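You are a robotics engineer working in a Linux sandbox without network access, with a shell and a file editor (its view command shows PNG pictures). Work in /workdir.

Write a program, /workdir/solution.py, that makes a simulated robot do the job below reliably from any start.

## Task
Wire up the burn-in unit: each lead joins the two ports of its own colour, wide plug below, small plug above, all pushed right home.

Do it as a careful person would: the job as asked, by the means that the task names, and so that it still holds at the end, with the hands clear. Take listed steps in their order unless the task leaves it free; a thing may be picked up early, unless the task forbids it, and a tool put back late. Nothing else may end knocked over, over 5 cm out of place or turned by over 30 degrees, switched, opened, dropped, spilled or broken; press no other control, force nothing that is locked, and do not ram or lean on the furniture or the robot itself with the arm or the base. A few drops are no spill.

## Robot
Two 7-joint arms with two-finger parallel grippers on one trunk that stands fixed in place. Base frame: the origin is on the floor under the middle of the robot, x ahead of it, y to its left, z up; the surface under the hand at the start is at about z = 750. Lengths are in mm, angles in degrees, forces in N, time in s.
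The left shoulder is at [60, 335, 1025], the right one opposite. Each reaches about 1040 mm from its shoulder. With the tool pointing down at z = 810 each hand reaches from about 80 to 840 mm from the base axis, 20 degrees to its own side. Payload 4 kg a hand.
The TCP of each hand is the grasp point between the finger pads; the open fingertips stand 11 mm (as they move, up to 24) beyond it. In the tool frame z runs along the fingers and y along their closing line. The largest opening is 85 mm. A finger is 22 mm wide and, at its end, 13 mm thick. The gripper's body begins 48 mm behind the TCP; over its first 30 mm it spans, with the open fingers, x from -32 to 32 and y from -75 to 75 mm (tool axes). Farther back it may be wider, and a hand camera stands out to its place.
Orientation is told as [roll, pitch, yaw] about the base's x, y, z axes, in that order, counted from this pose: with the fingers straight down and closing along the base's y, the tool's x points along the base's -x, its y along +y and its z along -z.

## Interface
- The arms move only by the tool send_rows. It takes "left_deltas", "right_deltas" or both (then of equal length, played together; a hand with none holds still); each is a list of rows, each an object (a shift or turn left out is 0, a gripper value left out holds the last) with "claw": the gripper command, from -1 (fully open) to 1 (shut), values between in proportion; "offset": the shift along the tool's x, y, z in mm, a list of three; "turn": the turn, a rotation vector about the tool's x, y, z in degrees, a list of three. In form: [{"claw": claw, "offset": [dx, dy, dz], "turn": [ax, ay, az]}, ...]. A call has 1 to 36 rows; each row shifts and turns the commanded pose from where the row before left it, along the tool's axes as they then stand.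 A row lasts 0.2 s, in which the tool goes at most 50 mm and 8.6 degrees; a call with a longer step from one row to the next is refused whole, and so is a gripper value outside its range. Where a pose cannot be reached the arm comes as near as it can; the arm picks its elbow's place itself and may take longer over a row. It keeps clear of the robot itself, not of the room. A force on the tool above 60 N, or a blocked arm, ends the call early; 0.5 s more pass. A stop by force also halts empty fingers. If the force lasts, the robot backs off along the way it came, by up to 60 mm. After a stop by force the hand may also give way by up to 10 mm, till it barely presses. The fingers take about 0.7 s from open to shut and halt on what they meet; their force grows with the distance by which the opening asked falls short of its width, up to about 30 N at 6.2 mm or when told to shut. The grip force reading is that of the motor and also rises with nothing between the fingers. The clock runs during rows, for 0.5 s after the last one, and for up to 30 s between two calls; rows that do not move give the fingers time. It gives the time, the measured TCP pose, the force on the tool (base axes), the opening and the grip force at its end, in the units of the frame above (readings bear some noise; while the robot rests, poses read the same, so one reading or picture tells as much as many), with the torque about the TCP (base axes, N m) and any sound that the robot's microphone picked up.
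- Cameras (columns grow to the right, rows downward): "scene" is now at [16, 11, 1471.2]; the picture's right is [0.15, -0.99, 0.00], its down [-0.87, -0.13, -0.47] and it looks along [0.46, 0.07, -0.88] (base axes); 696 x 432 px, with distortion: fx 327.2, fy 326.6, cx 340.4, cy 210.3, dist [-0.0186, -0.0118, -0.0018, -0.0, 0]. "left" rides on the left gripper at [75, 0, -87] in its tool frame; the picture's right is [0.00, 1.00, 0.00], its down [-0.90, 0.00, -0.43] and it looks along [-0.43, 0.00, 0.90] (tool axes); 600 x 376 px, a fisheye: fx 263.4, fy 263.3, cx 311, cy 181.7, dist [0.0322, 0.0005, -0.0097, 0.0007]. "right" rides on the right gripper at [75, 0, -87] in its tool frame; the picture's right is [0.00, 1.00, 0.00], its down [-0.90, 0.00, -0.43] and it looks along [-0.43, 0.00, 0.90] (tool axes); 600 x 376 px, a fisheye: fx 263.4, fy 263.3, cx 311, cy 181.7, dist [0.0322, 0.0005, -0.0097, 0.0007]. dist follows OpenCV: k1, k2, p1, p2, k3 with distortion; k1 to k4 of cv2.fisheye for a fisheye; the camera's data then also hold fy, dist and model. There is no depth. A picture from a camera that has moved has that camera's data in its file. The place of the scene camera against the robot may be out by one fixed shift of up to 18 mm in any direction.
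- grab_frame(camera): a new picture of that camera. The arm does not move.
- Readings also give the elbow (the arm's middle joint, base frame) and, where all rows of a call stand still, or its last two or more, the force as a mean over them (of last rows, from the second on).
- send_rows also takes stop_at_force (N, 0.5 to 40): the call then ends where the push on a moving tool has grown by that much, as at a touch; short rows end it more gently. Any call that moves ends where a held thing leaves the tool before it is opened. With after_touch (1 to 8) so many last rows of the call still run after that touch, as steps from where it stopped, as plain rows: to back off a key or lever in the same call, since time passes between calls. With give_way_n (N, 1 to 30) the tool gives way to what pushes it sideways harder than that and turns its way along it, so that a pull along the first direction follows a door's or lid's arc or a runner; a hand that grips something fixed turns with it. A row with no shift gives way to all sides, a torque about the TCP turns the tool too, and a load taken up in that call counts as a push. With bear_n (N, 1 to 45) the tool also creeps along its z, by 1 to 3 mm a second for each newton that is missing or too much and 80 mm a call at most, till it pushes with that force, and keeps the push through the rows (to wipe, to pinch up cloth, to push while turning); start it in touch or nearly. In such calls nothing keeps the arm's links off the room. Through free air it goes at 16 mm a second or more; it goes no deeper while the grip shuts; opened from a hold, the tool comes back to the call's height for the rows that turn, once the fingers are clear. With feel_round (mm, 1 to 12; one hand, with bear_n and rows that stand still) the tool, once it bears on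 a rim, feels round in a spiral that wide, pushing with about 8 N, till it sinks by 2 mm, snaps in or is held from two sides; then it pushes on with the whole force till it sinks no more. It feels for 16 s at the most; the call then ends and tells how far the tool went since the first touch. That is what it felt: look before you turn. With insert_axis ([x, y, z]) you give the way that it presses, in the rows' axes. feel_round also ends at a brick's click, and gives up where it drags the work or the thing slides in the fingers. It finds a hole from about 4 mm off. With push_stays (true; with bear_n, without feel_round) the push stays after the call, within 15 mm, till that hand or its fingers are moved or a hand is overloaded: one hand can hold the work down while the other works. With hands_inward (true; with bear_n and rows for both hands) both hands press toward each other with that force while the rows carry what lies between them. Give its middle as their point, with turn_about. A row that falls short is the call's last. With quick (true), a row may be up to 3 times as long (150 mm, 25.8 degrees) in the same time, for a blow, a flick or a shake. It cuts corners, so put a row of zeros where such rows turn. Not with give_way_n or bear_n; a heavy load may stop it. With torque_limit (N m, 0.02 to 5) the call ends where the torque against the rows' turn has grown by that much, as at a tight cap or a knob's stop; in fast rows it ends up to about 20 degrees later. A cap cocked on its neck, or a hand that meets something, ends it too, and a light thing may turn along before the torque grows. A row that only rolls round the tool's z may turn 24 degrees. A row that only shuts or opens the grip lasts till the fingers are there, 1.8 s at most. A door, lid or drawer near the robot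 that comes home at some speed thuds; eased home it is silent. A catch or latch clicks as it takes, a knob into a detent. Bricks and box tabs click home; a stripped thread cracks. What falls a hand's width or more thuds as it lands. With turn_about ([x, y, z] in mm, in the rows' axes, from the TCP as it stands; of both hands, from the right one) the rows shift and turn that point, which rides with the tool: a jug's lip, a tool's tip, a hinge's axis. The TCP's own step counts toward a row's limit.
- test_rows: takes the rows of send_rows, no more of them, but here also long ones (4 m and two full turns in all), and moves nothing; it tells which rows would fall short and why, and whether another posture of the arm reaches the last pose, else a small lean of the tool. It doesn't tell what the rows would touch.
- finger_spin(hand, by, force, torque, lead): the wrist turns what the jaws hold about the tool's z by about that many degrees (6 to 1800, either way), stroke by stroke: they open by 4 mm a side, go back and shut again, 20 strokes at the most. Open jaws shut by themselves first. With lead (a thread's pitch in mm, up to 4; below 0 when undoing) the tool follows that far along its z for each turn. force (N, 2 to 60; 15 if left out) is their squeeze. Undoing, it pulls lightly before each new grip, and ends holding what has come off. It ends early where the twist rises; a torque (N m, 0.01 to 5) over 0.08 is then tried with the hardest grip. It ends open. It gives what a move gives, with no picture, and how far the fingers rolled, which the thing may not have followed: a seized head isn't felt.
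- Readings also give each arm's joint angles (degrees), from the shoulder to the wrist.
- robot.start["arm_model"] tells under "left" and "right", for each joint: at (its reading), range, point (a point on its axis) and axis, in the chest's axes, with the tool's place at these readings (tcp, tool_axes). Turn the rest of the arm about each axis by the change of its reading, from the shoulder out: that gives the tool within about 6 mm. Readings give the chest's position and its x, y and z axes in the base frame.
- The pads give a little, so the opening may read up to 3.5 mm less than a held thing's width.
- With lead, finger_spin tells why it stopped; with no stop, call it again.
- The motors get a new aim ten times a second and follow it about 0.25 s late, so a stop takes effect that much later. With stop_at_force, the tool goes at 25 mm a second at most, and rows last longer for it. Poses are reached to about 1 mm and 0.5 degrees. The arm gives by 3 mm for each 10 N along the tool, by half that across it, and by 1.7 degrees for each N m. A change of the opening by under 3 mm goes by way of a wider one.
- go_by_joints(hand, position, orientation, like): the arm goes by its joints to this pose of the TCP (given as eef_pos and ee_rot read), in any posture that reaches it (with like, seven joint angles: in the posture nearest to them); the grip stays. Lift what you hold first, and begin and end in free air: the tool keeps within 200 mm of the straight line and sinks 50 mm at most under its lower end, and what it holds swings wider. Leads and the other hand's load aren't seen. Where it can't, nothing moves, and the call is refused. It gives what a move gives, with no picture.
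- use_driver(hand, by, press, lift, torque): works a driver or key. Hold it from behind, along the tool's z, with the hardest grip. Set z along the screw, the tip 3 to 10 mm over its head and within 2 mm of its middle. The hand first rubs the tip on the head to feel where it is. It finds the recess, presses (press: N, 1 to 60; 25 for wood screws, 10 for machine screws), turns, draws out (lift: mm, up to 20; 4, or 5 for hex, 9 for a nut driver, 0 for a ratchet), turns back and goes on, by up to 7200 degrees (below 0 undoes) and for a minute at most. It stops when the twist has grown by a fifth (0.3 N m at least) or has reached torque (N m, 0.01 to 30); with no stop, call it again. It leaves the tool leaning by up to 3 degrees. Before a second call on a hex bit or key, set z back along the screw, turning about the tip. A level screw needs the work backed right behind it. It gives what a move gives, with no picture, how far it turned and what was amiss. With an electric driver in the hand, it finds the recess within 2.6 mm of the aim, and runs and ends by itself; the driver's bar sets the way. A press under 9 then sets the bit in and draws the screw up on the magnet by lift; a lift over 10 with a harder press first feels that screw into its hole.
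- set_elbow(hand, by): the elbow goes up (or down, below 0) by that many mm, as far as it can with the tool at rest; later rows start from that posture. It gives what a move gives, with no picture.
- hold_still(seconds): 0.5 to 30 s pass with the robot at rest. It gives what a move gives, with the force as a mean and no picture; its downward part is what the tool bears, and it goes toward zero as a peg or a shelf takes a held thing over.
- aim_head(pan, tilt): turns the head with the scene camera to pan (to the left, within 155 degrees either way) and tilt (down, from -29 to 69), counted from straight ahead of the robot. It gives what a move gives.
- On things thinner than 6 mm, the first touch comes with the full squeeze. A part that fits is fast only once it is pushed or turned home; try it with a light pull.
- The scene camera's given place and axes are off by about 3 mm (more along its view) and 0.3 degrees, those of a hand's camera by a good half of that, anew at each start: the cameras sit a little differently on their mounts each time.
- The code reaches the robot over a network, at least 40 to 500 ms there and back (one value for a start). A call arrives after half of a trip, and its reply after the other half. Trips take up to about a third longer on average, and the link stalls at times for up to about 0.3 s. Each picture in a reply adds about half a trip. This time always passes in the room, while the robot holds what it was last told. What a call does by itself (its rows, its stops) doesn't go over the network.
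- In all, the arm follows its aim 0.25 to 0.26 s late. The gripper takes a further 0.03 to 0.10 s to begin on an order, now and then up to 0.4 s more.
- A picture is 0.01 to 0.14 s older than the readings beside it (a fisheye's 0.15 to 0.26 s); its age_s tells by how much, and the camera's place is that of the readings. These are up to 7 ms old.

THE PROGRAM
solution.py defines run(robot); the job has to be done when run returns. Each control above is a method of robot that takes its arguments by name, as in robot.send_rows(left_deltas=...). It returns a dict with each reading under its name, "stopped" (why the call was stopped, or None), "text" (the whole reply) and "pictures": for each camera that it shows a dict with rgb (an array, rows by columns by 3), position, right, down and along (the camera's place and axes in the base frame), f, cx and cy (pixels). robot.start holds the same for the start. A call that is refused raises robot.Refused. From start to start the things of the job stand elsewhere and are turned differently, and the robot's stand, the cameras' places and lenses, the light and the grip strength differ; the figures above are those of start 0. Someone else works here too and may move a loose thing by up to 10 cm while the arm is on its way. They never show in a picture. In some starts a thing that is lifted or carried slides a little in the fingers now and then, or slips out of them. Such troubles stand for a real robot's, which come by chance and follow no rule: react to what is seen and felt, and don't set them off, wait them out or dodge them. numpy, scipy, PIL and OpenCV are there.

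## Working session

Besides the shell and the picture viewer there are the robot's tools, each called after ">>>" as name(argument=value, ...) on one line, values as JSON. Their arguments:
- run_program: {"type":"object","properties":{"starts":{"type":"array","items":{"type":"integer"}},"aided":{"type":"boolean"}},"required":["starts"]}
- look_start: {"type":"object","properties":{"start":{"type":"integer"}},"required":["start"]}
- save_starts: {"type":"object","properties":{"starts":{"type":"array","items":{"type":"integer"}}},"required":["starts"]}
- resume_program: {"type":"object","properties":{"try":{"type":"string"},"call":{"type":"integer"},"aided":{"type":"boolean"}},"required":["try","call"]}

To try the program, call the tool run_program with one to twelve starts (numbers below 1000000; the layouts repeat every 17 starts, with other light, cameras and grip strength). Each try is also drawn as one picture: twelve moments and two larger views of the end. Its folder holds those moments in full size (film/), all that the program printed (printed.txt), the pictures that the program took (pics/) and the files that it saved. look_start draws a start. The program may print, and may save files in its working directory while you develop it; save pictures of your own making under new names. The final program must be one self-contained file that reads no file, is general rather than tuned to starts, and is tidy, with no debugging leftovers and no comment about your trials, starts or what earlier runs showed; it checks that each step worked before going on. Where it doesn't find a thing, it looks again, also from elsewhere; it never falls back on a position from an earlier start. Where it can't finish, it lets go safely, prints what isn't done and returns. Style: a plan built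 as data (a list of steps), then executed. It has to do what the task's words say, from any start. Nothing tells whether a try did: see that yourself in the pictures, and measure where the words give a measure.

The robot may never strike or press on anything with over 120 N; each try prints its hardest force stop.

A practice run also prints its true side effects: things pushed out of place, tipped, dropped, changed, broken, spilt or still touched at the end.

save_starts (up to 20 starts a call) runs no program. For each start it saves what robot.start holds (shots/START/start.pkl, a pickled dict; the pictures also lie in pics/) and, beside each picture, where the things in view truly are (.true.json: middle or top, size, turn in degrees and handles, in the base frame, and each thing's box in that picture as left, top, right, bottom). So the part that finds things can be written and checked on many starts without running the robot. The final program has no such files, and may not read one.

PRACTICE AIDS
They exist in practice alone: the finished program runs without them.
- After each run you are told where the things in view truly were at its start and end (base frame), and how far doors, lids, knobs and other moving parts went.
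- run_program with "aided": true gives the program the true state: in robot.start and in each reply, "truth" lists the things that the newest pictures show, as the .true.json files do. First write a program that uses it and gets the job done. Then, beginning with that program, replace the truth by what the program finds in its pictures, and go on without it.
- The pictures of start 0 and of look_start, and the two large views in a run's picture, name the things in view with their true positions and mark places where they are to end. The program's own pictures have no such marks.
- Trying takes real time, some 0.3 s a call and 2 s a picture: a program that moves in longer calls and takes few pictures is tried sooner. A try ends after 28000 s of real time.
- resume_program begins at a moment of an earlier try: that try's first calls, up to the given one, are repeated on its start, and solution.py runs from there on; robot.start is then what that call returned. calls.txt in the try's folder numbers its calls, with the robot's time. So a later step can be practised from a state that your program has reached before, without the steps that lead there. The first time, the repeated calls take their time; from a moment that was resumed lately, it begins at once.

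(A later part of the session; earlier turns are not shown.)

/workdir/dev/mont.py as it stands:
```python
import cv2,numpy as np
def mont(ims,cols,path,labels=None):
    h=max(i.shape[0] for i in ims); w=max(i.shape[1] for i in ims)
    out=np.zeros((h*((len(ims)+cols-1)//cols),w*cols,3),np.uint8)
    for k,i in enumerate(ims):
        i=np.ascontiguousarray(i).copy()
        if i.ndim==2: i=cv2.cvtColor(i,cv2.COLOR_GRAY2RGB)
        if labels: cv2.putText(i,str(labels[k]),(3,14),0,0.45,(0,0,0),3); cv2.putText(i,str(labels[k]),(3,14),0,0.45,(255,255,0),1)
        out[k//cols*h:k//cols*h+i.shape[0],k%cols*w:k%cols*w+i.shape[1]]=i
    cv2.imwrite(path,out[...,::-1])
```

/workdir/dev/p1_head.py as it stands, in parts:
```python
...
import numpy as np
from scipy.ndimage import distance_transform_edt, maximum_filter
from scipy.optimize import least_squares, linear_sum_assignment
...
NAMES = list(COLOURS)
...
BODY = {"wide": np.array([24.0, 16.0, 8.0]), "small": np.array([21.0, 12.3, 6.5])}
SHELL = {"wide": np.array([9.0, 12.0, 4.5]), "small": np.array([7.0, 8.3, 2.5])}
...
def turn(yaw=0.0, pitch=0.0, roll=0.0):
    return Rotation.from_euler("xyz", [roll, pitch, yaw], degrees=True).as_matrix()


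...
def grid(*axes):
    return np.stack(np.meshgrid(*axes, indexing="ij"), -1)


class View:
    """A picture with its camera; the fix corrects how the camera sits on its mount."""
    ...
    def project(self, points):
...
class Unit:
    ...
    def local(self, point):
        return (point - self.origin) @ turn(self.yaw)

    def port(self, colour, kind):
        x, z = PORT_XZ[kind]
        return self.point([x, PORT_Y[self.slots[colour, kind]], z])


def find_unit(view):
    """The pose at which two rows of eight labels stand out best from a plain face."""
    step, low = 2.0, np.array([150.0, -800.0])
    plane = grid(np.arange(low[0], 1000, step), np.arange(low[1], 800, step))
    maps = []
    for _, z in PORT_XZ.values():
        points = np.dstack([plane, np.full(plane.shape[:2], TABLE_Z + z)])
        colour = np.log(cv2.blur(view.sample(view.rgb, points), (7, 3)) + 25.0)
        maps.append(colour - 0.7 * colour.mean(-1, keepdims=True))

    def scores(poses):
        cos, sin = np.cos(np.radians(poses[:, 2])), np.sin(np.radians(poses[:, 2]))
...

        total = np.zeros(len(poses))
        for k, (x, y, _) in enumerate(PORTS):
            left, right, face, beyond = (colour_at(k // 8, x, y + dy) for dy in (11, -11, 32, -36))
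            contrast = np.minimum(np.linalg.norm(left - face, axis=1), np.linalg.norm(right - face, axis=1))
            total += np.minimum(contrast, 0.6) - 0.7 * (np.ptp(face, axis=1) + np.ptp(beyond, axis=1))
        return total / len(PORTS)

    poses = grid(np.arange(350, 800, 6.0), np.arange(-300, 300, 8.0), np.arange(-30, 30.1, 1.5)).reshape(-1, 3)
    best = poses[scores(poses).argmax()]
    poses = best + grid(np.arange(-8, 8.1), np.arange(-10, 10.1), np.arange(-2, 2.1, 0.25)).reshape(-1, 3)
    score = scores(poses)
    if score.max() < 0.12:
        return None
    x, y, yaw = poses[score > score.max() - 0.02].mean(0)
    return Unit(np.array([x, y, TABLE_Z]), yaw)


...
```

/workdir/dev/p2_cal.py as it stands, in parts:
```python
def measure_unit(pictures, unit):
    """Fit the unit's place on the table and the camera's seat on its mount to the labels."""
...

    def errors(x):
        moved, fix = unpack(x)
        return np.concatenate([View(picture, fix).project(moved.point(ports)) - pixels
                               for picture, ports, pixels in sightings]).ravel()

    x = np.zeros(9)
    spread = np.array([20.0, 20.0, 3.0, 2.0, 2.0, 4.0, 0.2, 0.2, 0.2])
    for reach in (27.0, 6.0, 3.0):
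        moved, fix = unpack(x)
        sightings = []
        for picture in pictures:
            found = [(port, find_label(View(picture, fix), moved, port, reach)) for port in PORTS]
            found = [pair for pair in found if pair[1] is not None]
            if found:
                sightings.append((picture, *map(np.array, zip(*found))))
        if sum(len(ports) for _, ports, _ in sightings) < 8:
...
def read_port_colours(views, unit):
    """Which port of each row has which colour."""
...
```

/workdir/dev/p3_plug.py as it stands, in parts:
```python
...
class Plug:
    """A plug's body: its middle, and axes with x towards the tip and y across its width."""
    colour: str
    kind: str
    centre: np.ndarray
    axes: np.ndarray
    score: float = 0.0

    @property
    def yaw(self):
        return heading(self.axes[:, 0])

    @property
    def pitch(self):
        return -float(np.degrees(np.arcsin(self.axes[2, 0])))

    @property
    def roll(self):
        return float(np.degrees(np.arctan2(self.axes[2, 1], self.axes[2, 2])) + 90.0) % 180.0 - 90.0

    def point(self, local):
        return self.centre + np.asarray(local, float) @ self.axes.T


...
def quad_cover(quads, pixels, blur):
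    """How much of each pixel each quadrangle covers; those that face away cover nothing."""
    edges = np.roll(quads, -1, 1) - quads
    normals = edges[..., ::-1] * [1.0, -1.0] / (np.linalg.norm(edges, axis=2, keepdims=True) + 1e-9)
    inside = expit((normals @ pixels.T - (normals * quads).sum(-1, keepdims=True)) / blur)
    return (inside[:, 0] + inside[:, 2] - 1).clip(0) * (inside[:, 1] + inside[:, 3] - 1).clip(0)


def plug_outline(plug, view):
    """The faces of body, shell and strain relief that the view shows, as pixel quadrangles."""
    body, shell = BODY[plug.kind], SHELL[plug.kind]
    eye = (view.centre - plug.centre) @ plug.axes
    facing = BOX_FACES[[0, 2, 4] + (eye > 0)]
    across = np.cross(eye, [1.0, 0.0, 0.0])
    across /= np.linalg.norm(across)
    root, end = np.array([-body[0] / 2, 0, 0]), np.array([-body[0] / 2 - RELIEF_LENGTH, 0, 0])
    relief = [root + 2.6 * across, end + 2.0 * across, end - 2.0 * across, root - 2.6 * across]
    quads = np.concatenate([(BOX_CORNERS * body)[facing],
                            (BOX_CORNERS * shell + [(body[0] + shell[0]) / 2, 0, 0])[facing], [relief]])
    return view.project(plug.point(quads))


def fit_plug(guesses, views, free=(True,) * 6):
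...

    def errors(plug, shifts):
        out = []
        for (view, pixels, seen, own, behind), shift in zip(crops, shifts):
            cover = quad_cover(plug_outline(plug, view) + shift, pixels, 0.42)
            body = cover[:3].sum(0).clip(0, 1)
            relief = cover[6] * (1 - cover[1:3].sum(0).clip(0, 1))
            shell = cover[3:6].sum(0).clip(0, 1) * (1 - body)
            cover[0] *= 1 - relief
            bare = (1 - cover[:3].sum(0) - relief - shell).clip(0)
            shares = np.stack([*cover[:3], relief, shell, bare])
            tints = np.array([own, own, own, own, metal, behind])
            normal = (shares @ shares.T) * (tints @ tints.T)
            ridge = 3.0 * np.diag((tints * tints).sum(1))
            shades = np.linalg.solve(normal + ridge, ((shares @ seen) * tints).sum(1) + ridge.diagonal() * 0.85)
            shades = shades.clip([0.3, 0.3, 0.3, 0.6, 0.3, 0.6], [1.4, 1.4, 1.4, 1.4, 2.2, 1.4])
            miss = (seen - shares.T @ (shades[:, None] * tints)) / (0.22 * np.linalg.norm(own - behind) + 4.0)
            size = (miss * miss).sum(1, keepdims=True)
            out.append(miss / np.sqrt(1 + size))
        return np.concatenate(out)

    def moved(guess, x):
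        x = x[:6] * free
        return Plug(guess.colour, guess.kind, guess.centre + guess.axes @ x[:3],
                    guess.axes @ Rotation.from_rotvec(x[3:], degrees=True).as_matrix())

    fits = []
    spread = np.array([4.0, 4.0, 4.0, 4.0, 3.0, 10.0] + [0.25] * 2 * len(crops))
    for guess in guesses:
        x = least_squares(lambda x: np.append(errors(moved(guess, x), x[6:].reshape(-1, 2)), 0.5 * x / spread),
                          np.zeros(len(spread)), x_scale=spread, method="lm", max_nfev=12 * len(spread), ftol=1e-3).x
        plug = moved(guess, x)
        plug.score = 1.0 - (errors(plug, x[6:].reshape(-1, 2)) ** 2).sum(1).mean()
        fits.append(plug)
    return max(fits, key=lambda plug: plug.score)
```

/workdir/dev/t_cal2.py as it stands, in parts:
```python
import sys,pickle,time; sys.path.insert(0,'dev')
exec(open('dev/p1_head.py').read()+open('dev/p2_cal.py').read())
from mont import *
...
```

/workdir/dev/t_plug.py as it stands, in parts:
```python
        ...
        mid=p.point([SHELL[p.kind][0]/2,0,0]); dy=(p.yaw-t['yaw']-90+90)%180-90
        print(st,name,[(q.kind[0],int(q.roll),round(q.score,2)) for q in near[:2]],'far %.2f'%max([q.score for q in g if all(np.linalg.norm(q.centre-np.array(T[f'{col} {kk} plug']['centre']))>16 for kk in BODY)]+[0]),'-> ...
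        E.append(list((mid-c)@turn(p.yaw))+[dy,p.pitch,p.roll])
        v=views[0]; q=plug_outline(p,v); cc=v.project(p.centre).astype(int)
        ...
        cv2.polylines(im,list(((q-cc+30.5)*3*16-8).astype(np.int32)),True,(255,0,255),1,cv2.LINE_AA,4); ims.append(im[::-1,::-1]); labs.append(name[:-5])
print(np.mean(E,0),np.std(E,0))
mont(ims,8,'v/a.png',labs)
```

```bash
cd /workdir; python3 - <<'E'
import json,pickle
for s in (0,17,5,22,39,56):
    t=json.load(open(f'shots/{s}/pics/000_scene.true.json'))
    t=t if isinstance(t,list) else t.get('things',t)
    st=pickle.load(open(f'shots/{s}/start.pkl','rb'))
    print(s,[(x['name'],x.get('centre'),x.get('yaw'),x.get('tilt')) for x in t if 'white' in x['name'] or 'unit' in x['name']], st['left_eef_pos'],st['right_eef_pos'])
E
```

```text
0 [('white test lead', [331.0, 196.0, 752.0], None, None), ('white wide plug', [435.0, 229.0, 754.0], -75.0, 90), ('white small plug', [446.0, 190.0, 753.0], -75.0, 90)] [373.7, 267.7, 1153.2] [374.3, -39.1, 1080.7]
17 [('white test lead', [331.0, 196.0, 752.0], None, None), ('white wide plug', [435.0, 229.0, 754.0], -75.0, 90), ('white small plug', [446.0, 190.0, 753.0], -75.0, 90)] [469.9, 415.3, 1057.8] [376.2, 2.6, 1028.0]
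5 [('white test lead', [326.0, 170.0, 753.0], None, None), ('white wide plug', [423.0, 218.0, 754.0], 125.0, 90), ('white small plug', [436.0, 158.0, 755.0], 79.0, 90)] [389.0, 245.9, 1110.4] [370.3, -66.0, 1140.7]
22 [('white test lead', [326.0, 170.0, 753.0], None, None), ('white wide plug', [423.0, 219.0, 754.0], 125.0, 90), ('white small plug', [436.0, 158.0, 755.0], 79.0, 90)] [446.2, 310.3, 1079.1] [446.8, -108.9, 1055.0]
39 [('white test lead', [326.0, 170.0, 753.0], None, None), ('white wide plug', [423.0, 218.0, 754.0], 125.0, 90), ('white small plug', [436.0, 158.0, 755.0], 79.0, 90)] [442.1, 316.1, 1097.9] [450.6, -91.9, 1103.9]
56 [('white test lead', [326.0, 170.0, 753.0], None, None), ('white wide plug', [423.0, 218.0, 754.0], 125.0, 90), ('white small plug', [436.0, 158.0, 755.0], 79.0, 90)] [456.9, 294.5, 1059.5] [449.2, -97.8, 1099.0]
```

```bash
cd /workdir; cat > dev/t_dim.py <<'E'
import sys,pickle,time; sys.path.insert(0,'dev')
exec(''.join(open(f'dev/{f}.py').read() for f in ('p1_head','p2_cal','p3_plug')))
from mont import *
ims=[]
for st,names in ((11,['red wide','red small']),(4,['yellow wide','yellow small']),(5,['black wide','white wide'])):
    d=pickle.load(open(f'runs/007_start{st}/data.pkl','rb')); o,y,F=pickle.load(open(f'runs/007_start{st}/cal.pkl','rb'))
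    u=Unit(o,y); T={t['name']:t for t in d['truth']}
    for n in names:
        t=T[n+' plug']; c=np.array(t['centre']); yl=u.local(c)[1]
        k=int(np.argmin(np.abs(np.array([40,150,260,-40,-150,-260])-yl)))
        for h,p in d['near'][3*k:3*k+3]:
            v=View(p,F[h]); cc=v.project(c)
            ims.append(cv2.resize(cv2.getRectSubPix(v.rgb,(61,61),(float(cc[0]),float(cc[1]))),None,fx=3.4,fy=3.4,interpolation=cv2.INTER_CUBIC)[::-1,::-1])
mont(ims,6,'v/a.png')
E
python3 dev/t_dim.py
```

```text
(no output)
```

View /workdir/v/a.png

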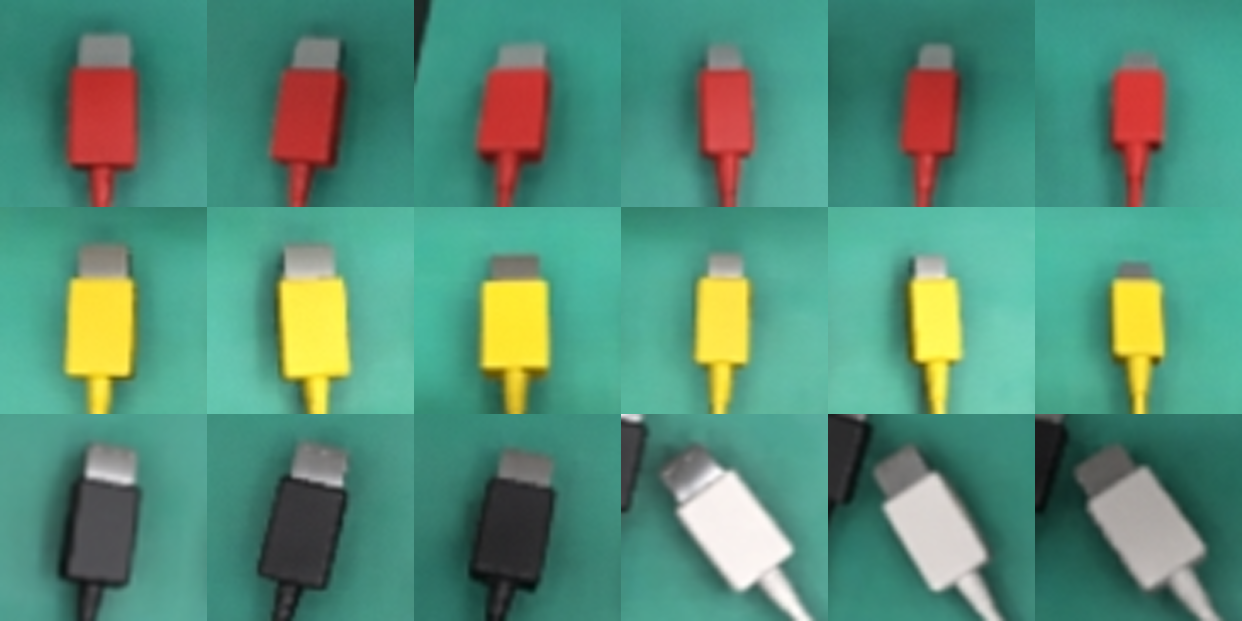

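```bash
cd /workdir; python3 - <<'E'
s=open('dev/p3_plug.py').read()
s=s.replace('''def plug_outline(plug, view):
    """The faces of body, shell and strain relief that the view shows, as pixel quadrangles."""
    body, shell = BODY[plug.kind], SHELL[plug.kind]
''','''def plug_outline(plug, view, swell=0.0):
    """The faces of body, shell and strain relief that the view shows, as pixel quadrangles."""
    body, shell = BODY[plug.kind] + swell, SHELL[plug.kind]
''')
s=s.replace('''    def errors(plug, shifts):
        out = []
        for (view, pixels, seen, own, behind), shift in zip(crops, shifts):
            cover = quad_cover(plug_outline(plug, view) + shift, pixels, 0.42)''','''    def errors(plug, x):
        out = []
        for (view, pixels, seen, own, behind), shift in zip(crops, x[9:].reshape(-1, 2)):
            cover = quad_cover(plug_outline(plug, view, x[6:9]) + shift, pixels, 0.42)''')
s=s.replace("[4.0, 4.0, 4.0, 4.0, 3.0, 10.0] + [0.25]","[4.0, 4.0, 4.0, 4.0, 3.0, 10.0, 0.5, 0.5, 0.5] + [0.25]")
s=s.replace("errors(moved(guess, x), x[6:].reshape(-1, 2))","errors(moved(guess, x), x)").replace("errors(plug, x[6:].reshape(-1, 2))","errors(plug, x)")
s=s.replace("        fits.append(plug)\n","        fits.append(plug); plug.x = x\n")
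open('dev/p3_plug.py','w').write(s)
s=open('dev/t_plug.py').read()
s=s.replace("E.append(list((mid-c)@turn(p.yaw))+[dy,p.pitch,p.roll])","E.append(list((mid-c)@turn(p.yaw))+[dy,p.pitch,p.roll]+list(p.x[6:9]))").replace("        print(st,name,[(","        if len(sys.argv)>1: print(st,name,[(")
s=s.replace("print(np.mean(E,0),np.std(E,0))","np.set_printoptions(precision=2); E=np.array(E); print(E[0::2].mean(0),E[0::2].std(0)); print(E[1::2].mean(0),E[1::2].std(0)); print(E[:,2])")
open('dev/t_plug.py','w').write(s)
E
python3 dev/t_plug.py
```

```text
[ 0.03  0.2  -0.02  0.08  1.47  2.16 -0.37 -0.43 -0.96] [0.41 0.26 0.61 0.29 1.   2.9  0.69 0.17 0.61]
[ 0.17  0.13  0.22  0.22  1.1  -0.2  -0.41 -0.33 -0.1 ] [0.29 0.29 0.92 0.42 2.12 4.58 0.42 0.17 0.78]
[-0.31  1.13  0.11 -0.15  0.04  0.46  0.23  0.47 -0.02 -0.34  0.34  0.66  0.66 -0.71  0.81  1.25  0.1   0.49  0.27  0.47 -0.96 -0.2   0.06  2.37  0.5  -0.38 -1.66 -1.65 -0.42 -0.49]
```

```bash
cd /workdir; python3 - <<'E'
s=open('dev/p3_plug.py').read()
s=s.replace("plug_outline(plug, view, x[6:9])","plug_outline(plug, view, x[6:9] - 0.4)").replace("fits.append(plug); plug.x = x","fits.append(plug)")
s=s.replace("10.0, 0.5, 0.5, 0.5]","10.0, 0.4, 0.4, 0.4]")
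open('dev/p3_plug.py','w').write(s)
s=open('dev/t_plug.py').read().replace("+list(p.x[6:9])","")
open('dev/t_plug.py','w').write(s)

s=open('dev/p1_head.py').read()
s=s.replace("from scipy.ndimage import distance_transform_edt, maximum_filter","from scipy.ndimage import maximum_filter")
s=s.replace('''def find_unit(view):
    """The pose at which two rows of eight labels stand out best from a plain face."""
    step, low = 2.0, np.array([150.0, -800.0])
    plane = grid(np.arange(low[0], 1000, step), np.arange(low[1], 800, step))''','''def find_unit(view, near=None):
    """The pose at which two rows of eight labels stand out best from a plain face."""
    step, low = 2.0, np.array([150.0, -800.0])
    plane = grid(np.arange(low[0], 1000, step), np.arange(low[1], 800, step))''')
s=s.replace('''    poses = grid(np.arange(350, 800, 6.0), np.arange(-300, 300, 8.0), np.arange(-30, 30.1, 1.5)).reshape(-1, 3)
    best = poses[scores(poses).argmax()]''','''    if near is None:
        poses = grid(np.arange(350, 800, 6.0), np.arange(-300, 300, 8.0), np.arange(-30, 30.1, 1.5))
    else:
        poses = [*near.origin[:2], near.yaw] + grid(np.arange(-27, 28, 3.0), np.arange(-28, 29, 4.0), np.arange(-2, 2.1))
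    poses = poses.reshape(-1, 3)
    best = poses[scores(poses).argmax()]''')
s=s.replace("    if score.max() < 0.12:\n","    if score.max() < (0.12 if near is None else 0.03):\n")
s=s.replace('''    def port(self, colour, kind):''','''    @property
    def inward(self):
        return turn(self.yaw)[:, 0]

    def port(self, colour, kind):''')
open('dev/p1_head.py','w').write(s)
s=open('dev/p2_cal.py').read()
s=s.replace("for reach in (27.0, 6.0, 3.0):","for reach in (11.0, 5.0, 3.0):")
open('dev/p2_cal.py','w').write(s)
E
cat > dev/t_cal3.py <<'E'
import sys,pickle,time; sys.path.insert(0,'dev')
exec(''.join(open(f'dev/{f}.py').read() for f in ('p1_head','p2_cal','p3_plug')))
np.set_printoptions(precision=2,suppress=True,linewidth=200)
for st in (5,11,4):
    d=pickle.load(open(f'runs/007_start{st}/data.pkl','rb')); u0=Unit(*d['unit'])
    V=[]
    for h in ('left','right'):
        t0=time.time(); u1=find_unit(View(d['cal'][h][0]),u0); r=measure_unit(d['cal'][h],u1)
        print(st,h,u0.origin,u1.origin,u1.yaw,r and (r[0].origin,round(r[0].yaw,2),r[1]),time.time()-t0)
        V+=[View(p,r[1]) for p in d['cal'][h]]
    sl=read_port_colours(V,r[0]); print([[c for c in sorted(NAMES,key=lambda c:sl[c,k])] for k in BODY])
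E
python3 dev/t_cal3.py; python3 dev/t_plug.py
```

```text
5 left [534.92  41.41 750.  ] [542.96  35.09 750.  ] -0.6892028985507258 (array([539.74,  40.38, 750.  ]), np.float64(0.02), array([ 2.95,  1.82, -0.94, -0.08, -0.06, -0.08])) 1.6450541019439697
5 right [534.92  41.41 750.  ] [540.5   38.24 750.  ] 0.2504301075268813 (array([541.52,  39.76, 750.  ]), np.float64(-0.18), array([ 2.68, -1.33,  2.41,  0.02, -0.2 ,  0.05])) 1.4445607662200928
[['white', 'red', 'black', 'yellow', 'orange', 'blue', 'purple', 'green'], ['red', 'yellow', 'white', 'black', 'blue', 'green', 'orange', 'purple']]
11 left [485.55  95.52 750.  ] [493.96  90.09 750.  ] -0.5767558528428093 (array([490.58,  89.81, 750.  ]), np.float64(0.0), array([-0.14,  0.82, -1.04,  0.03, -0.05,  0.02])) 1.6524195671081543
11 right [485.55  95.52 750.  ] [490.53  87.81 750.  ] 0.9471824686940966 (array([489.41,  89.17, 750.  ]), np.float64(-0.04), array([ 1.45,  1.76, -0.32, -0.04, -0.08,  0.17])) 1.5385901927947998
[['white', 'red', 'black', 'yellow', 'orange', 'blue', 'purple', 'green'], ['red', 'yellow', 'white', 'black', 'blue', 'green', 'orange', 'purple']]
4 left [646.77 -61.69 750.  ] [643.5  -64.08 750.  ] -0.5653822723119107 (array([639.36, -61.03, 750.  ]), np.float64(-0.18), array([ 0.88,  1.82, -2.89,  0.02, -0.02, -0.02])) 2.1517579555511475
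4 right [646.77 -61.69 750.  ] [644.98 -61.17 750.  ] 0.48224993701184105 (array([638.89, -58.88, 750.  ]), np.float64(0.14), array([ 1.04,  0.6 , -6.96, -0.13,  0.11, -0.08])) 1.604642391204834
[['white', 'red', 'black', 'yellow', 'orange', 'blue', 'purple', 'green'], ['red', 'yellow', 'white', 'black', 'blue', 'green', 'orange', 'purple']]
[0.03 0.19 0.07 0.07 1.42 2.15] [0.38 0.27 0.6  0.29 0.98 2.87]
[ 0.18  0.12  0.31  0.22  1.07 -0.24] [0.29 0.29 0.81 0.44 2.19 4.57]
[-0.22  1.18  0.27  0.18  0.07  0.52  0.32  0.54  0.04 -0.26  0.41  0.75  0.88 -0.65  0.87  1.3   0.18  0.64  0.34  0.62 -0.89 -0.05  0.06  1.93  0.52 -0.2  -1.5  -1.42 -0.31 -0.35]
```

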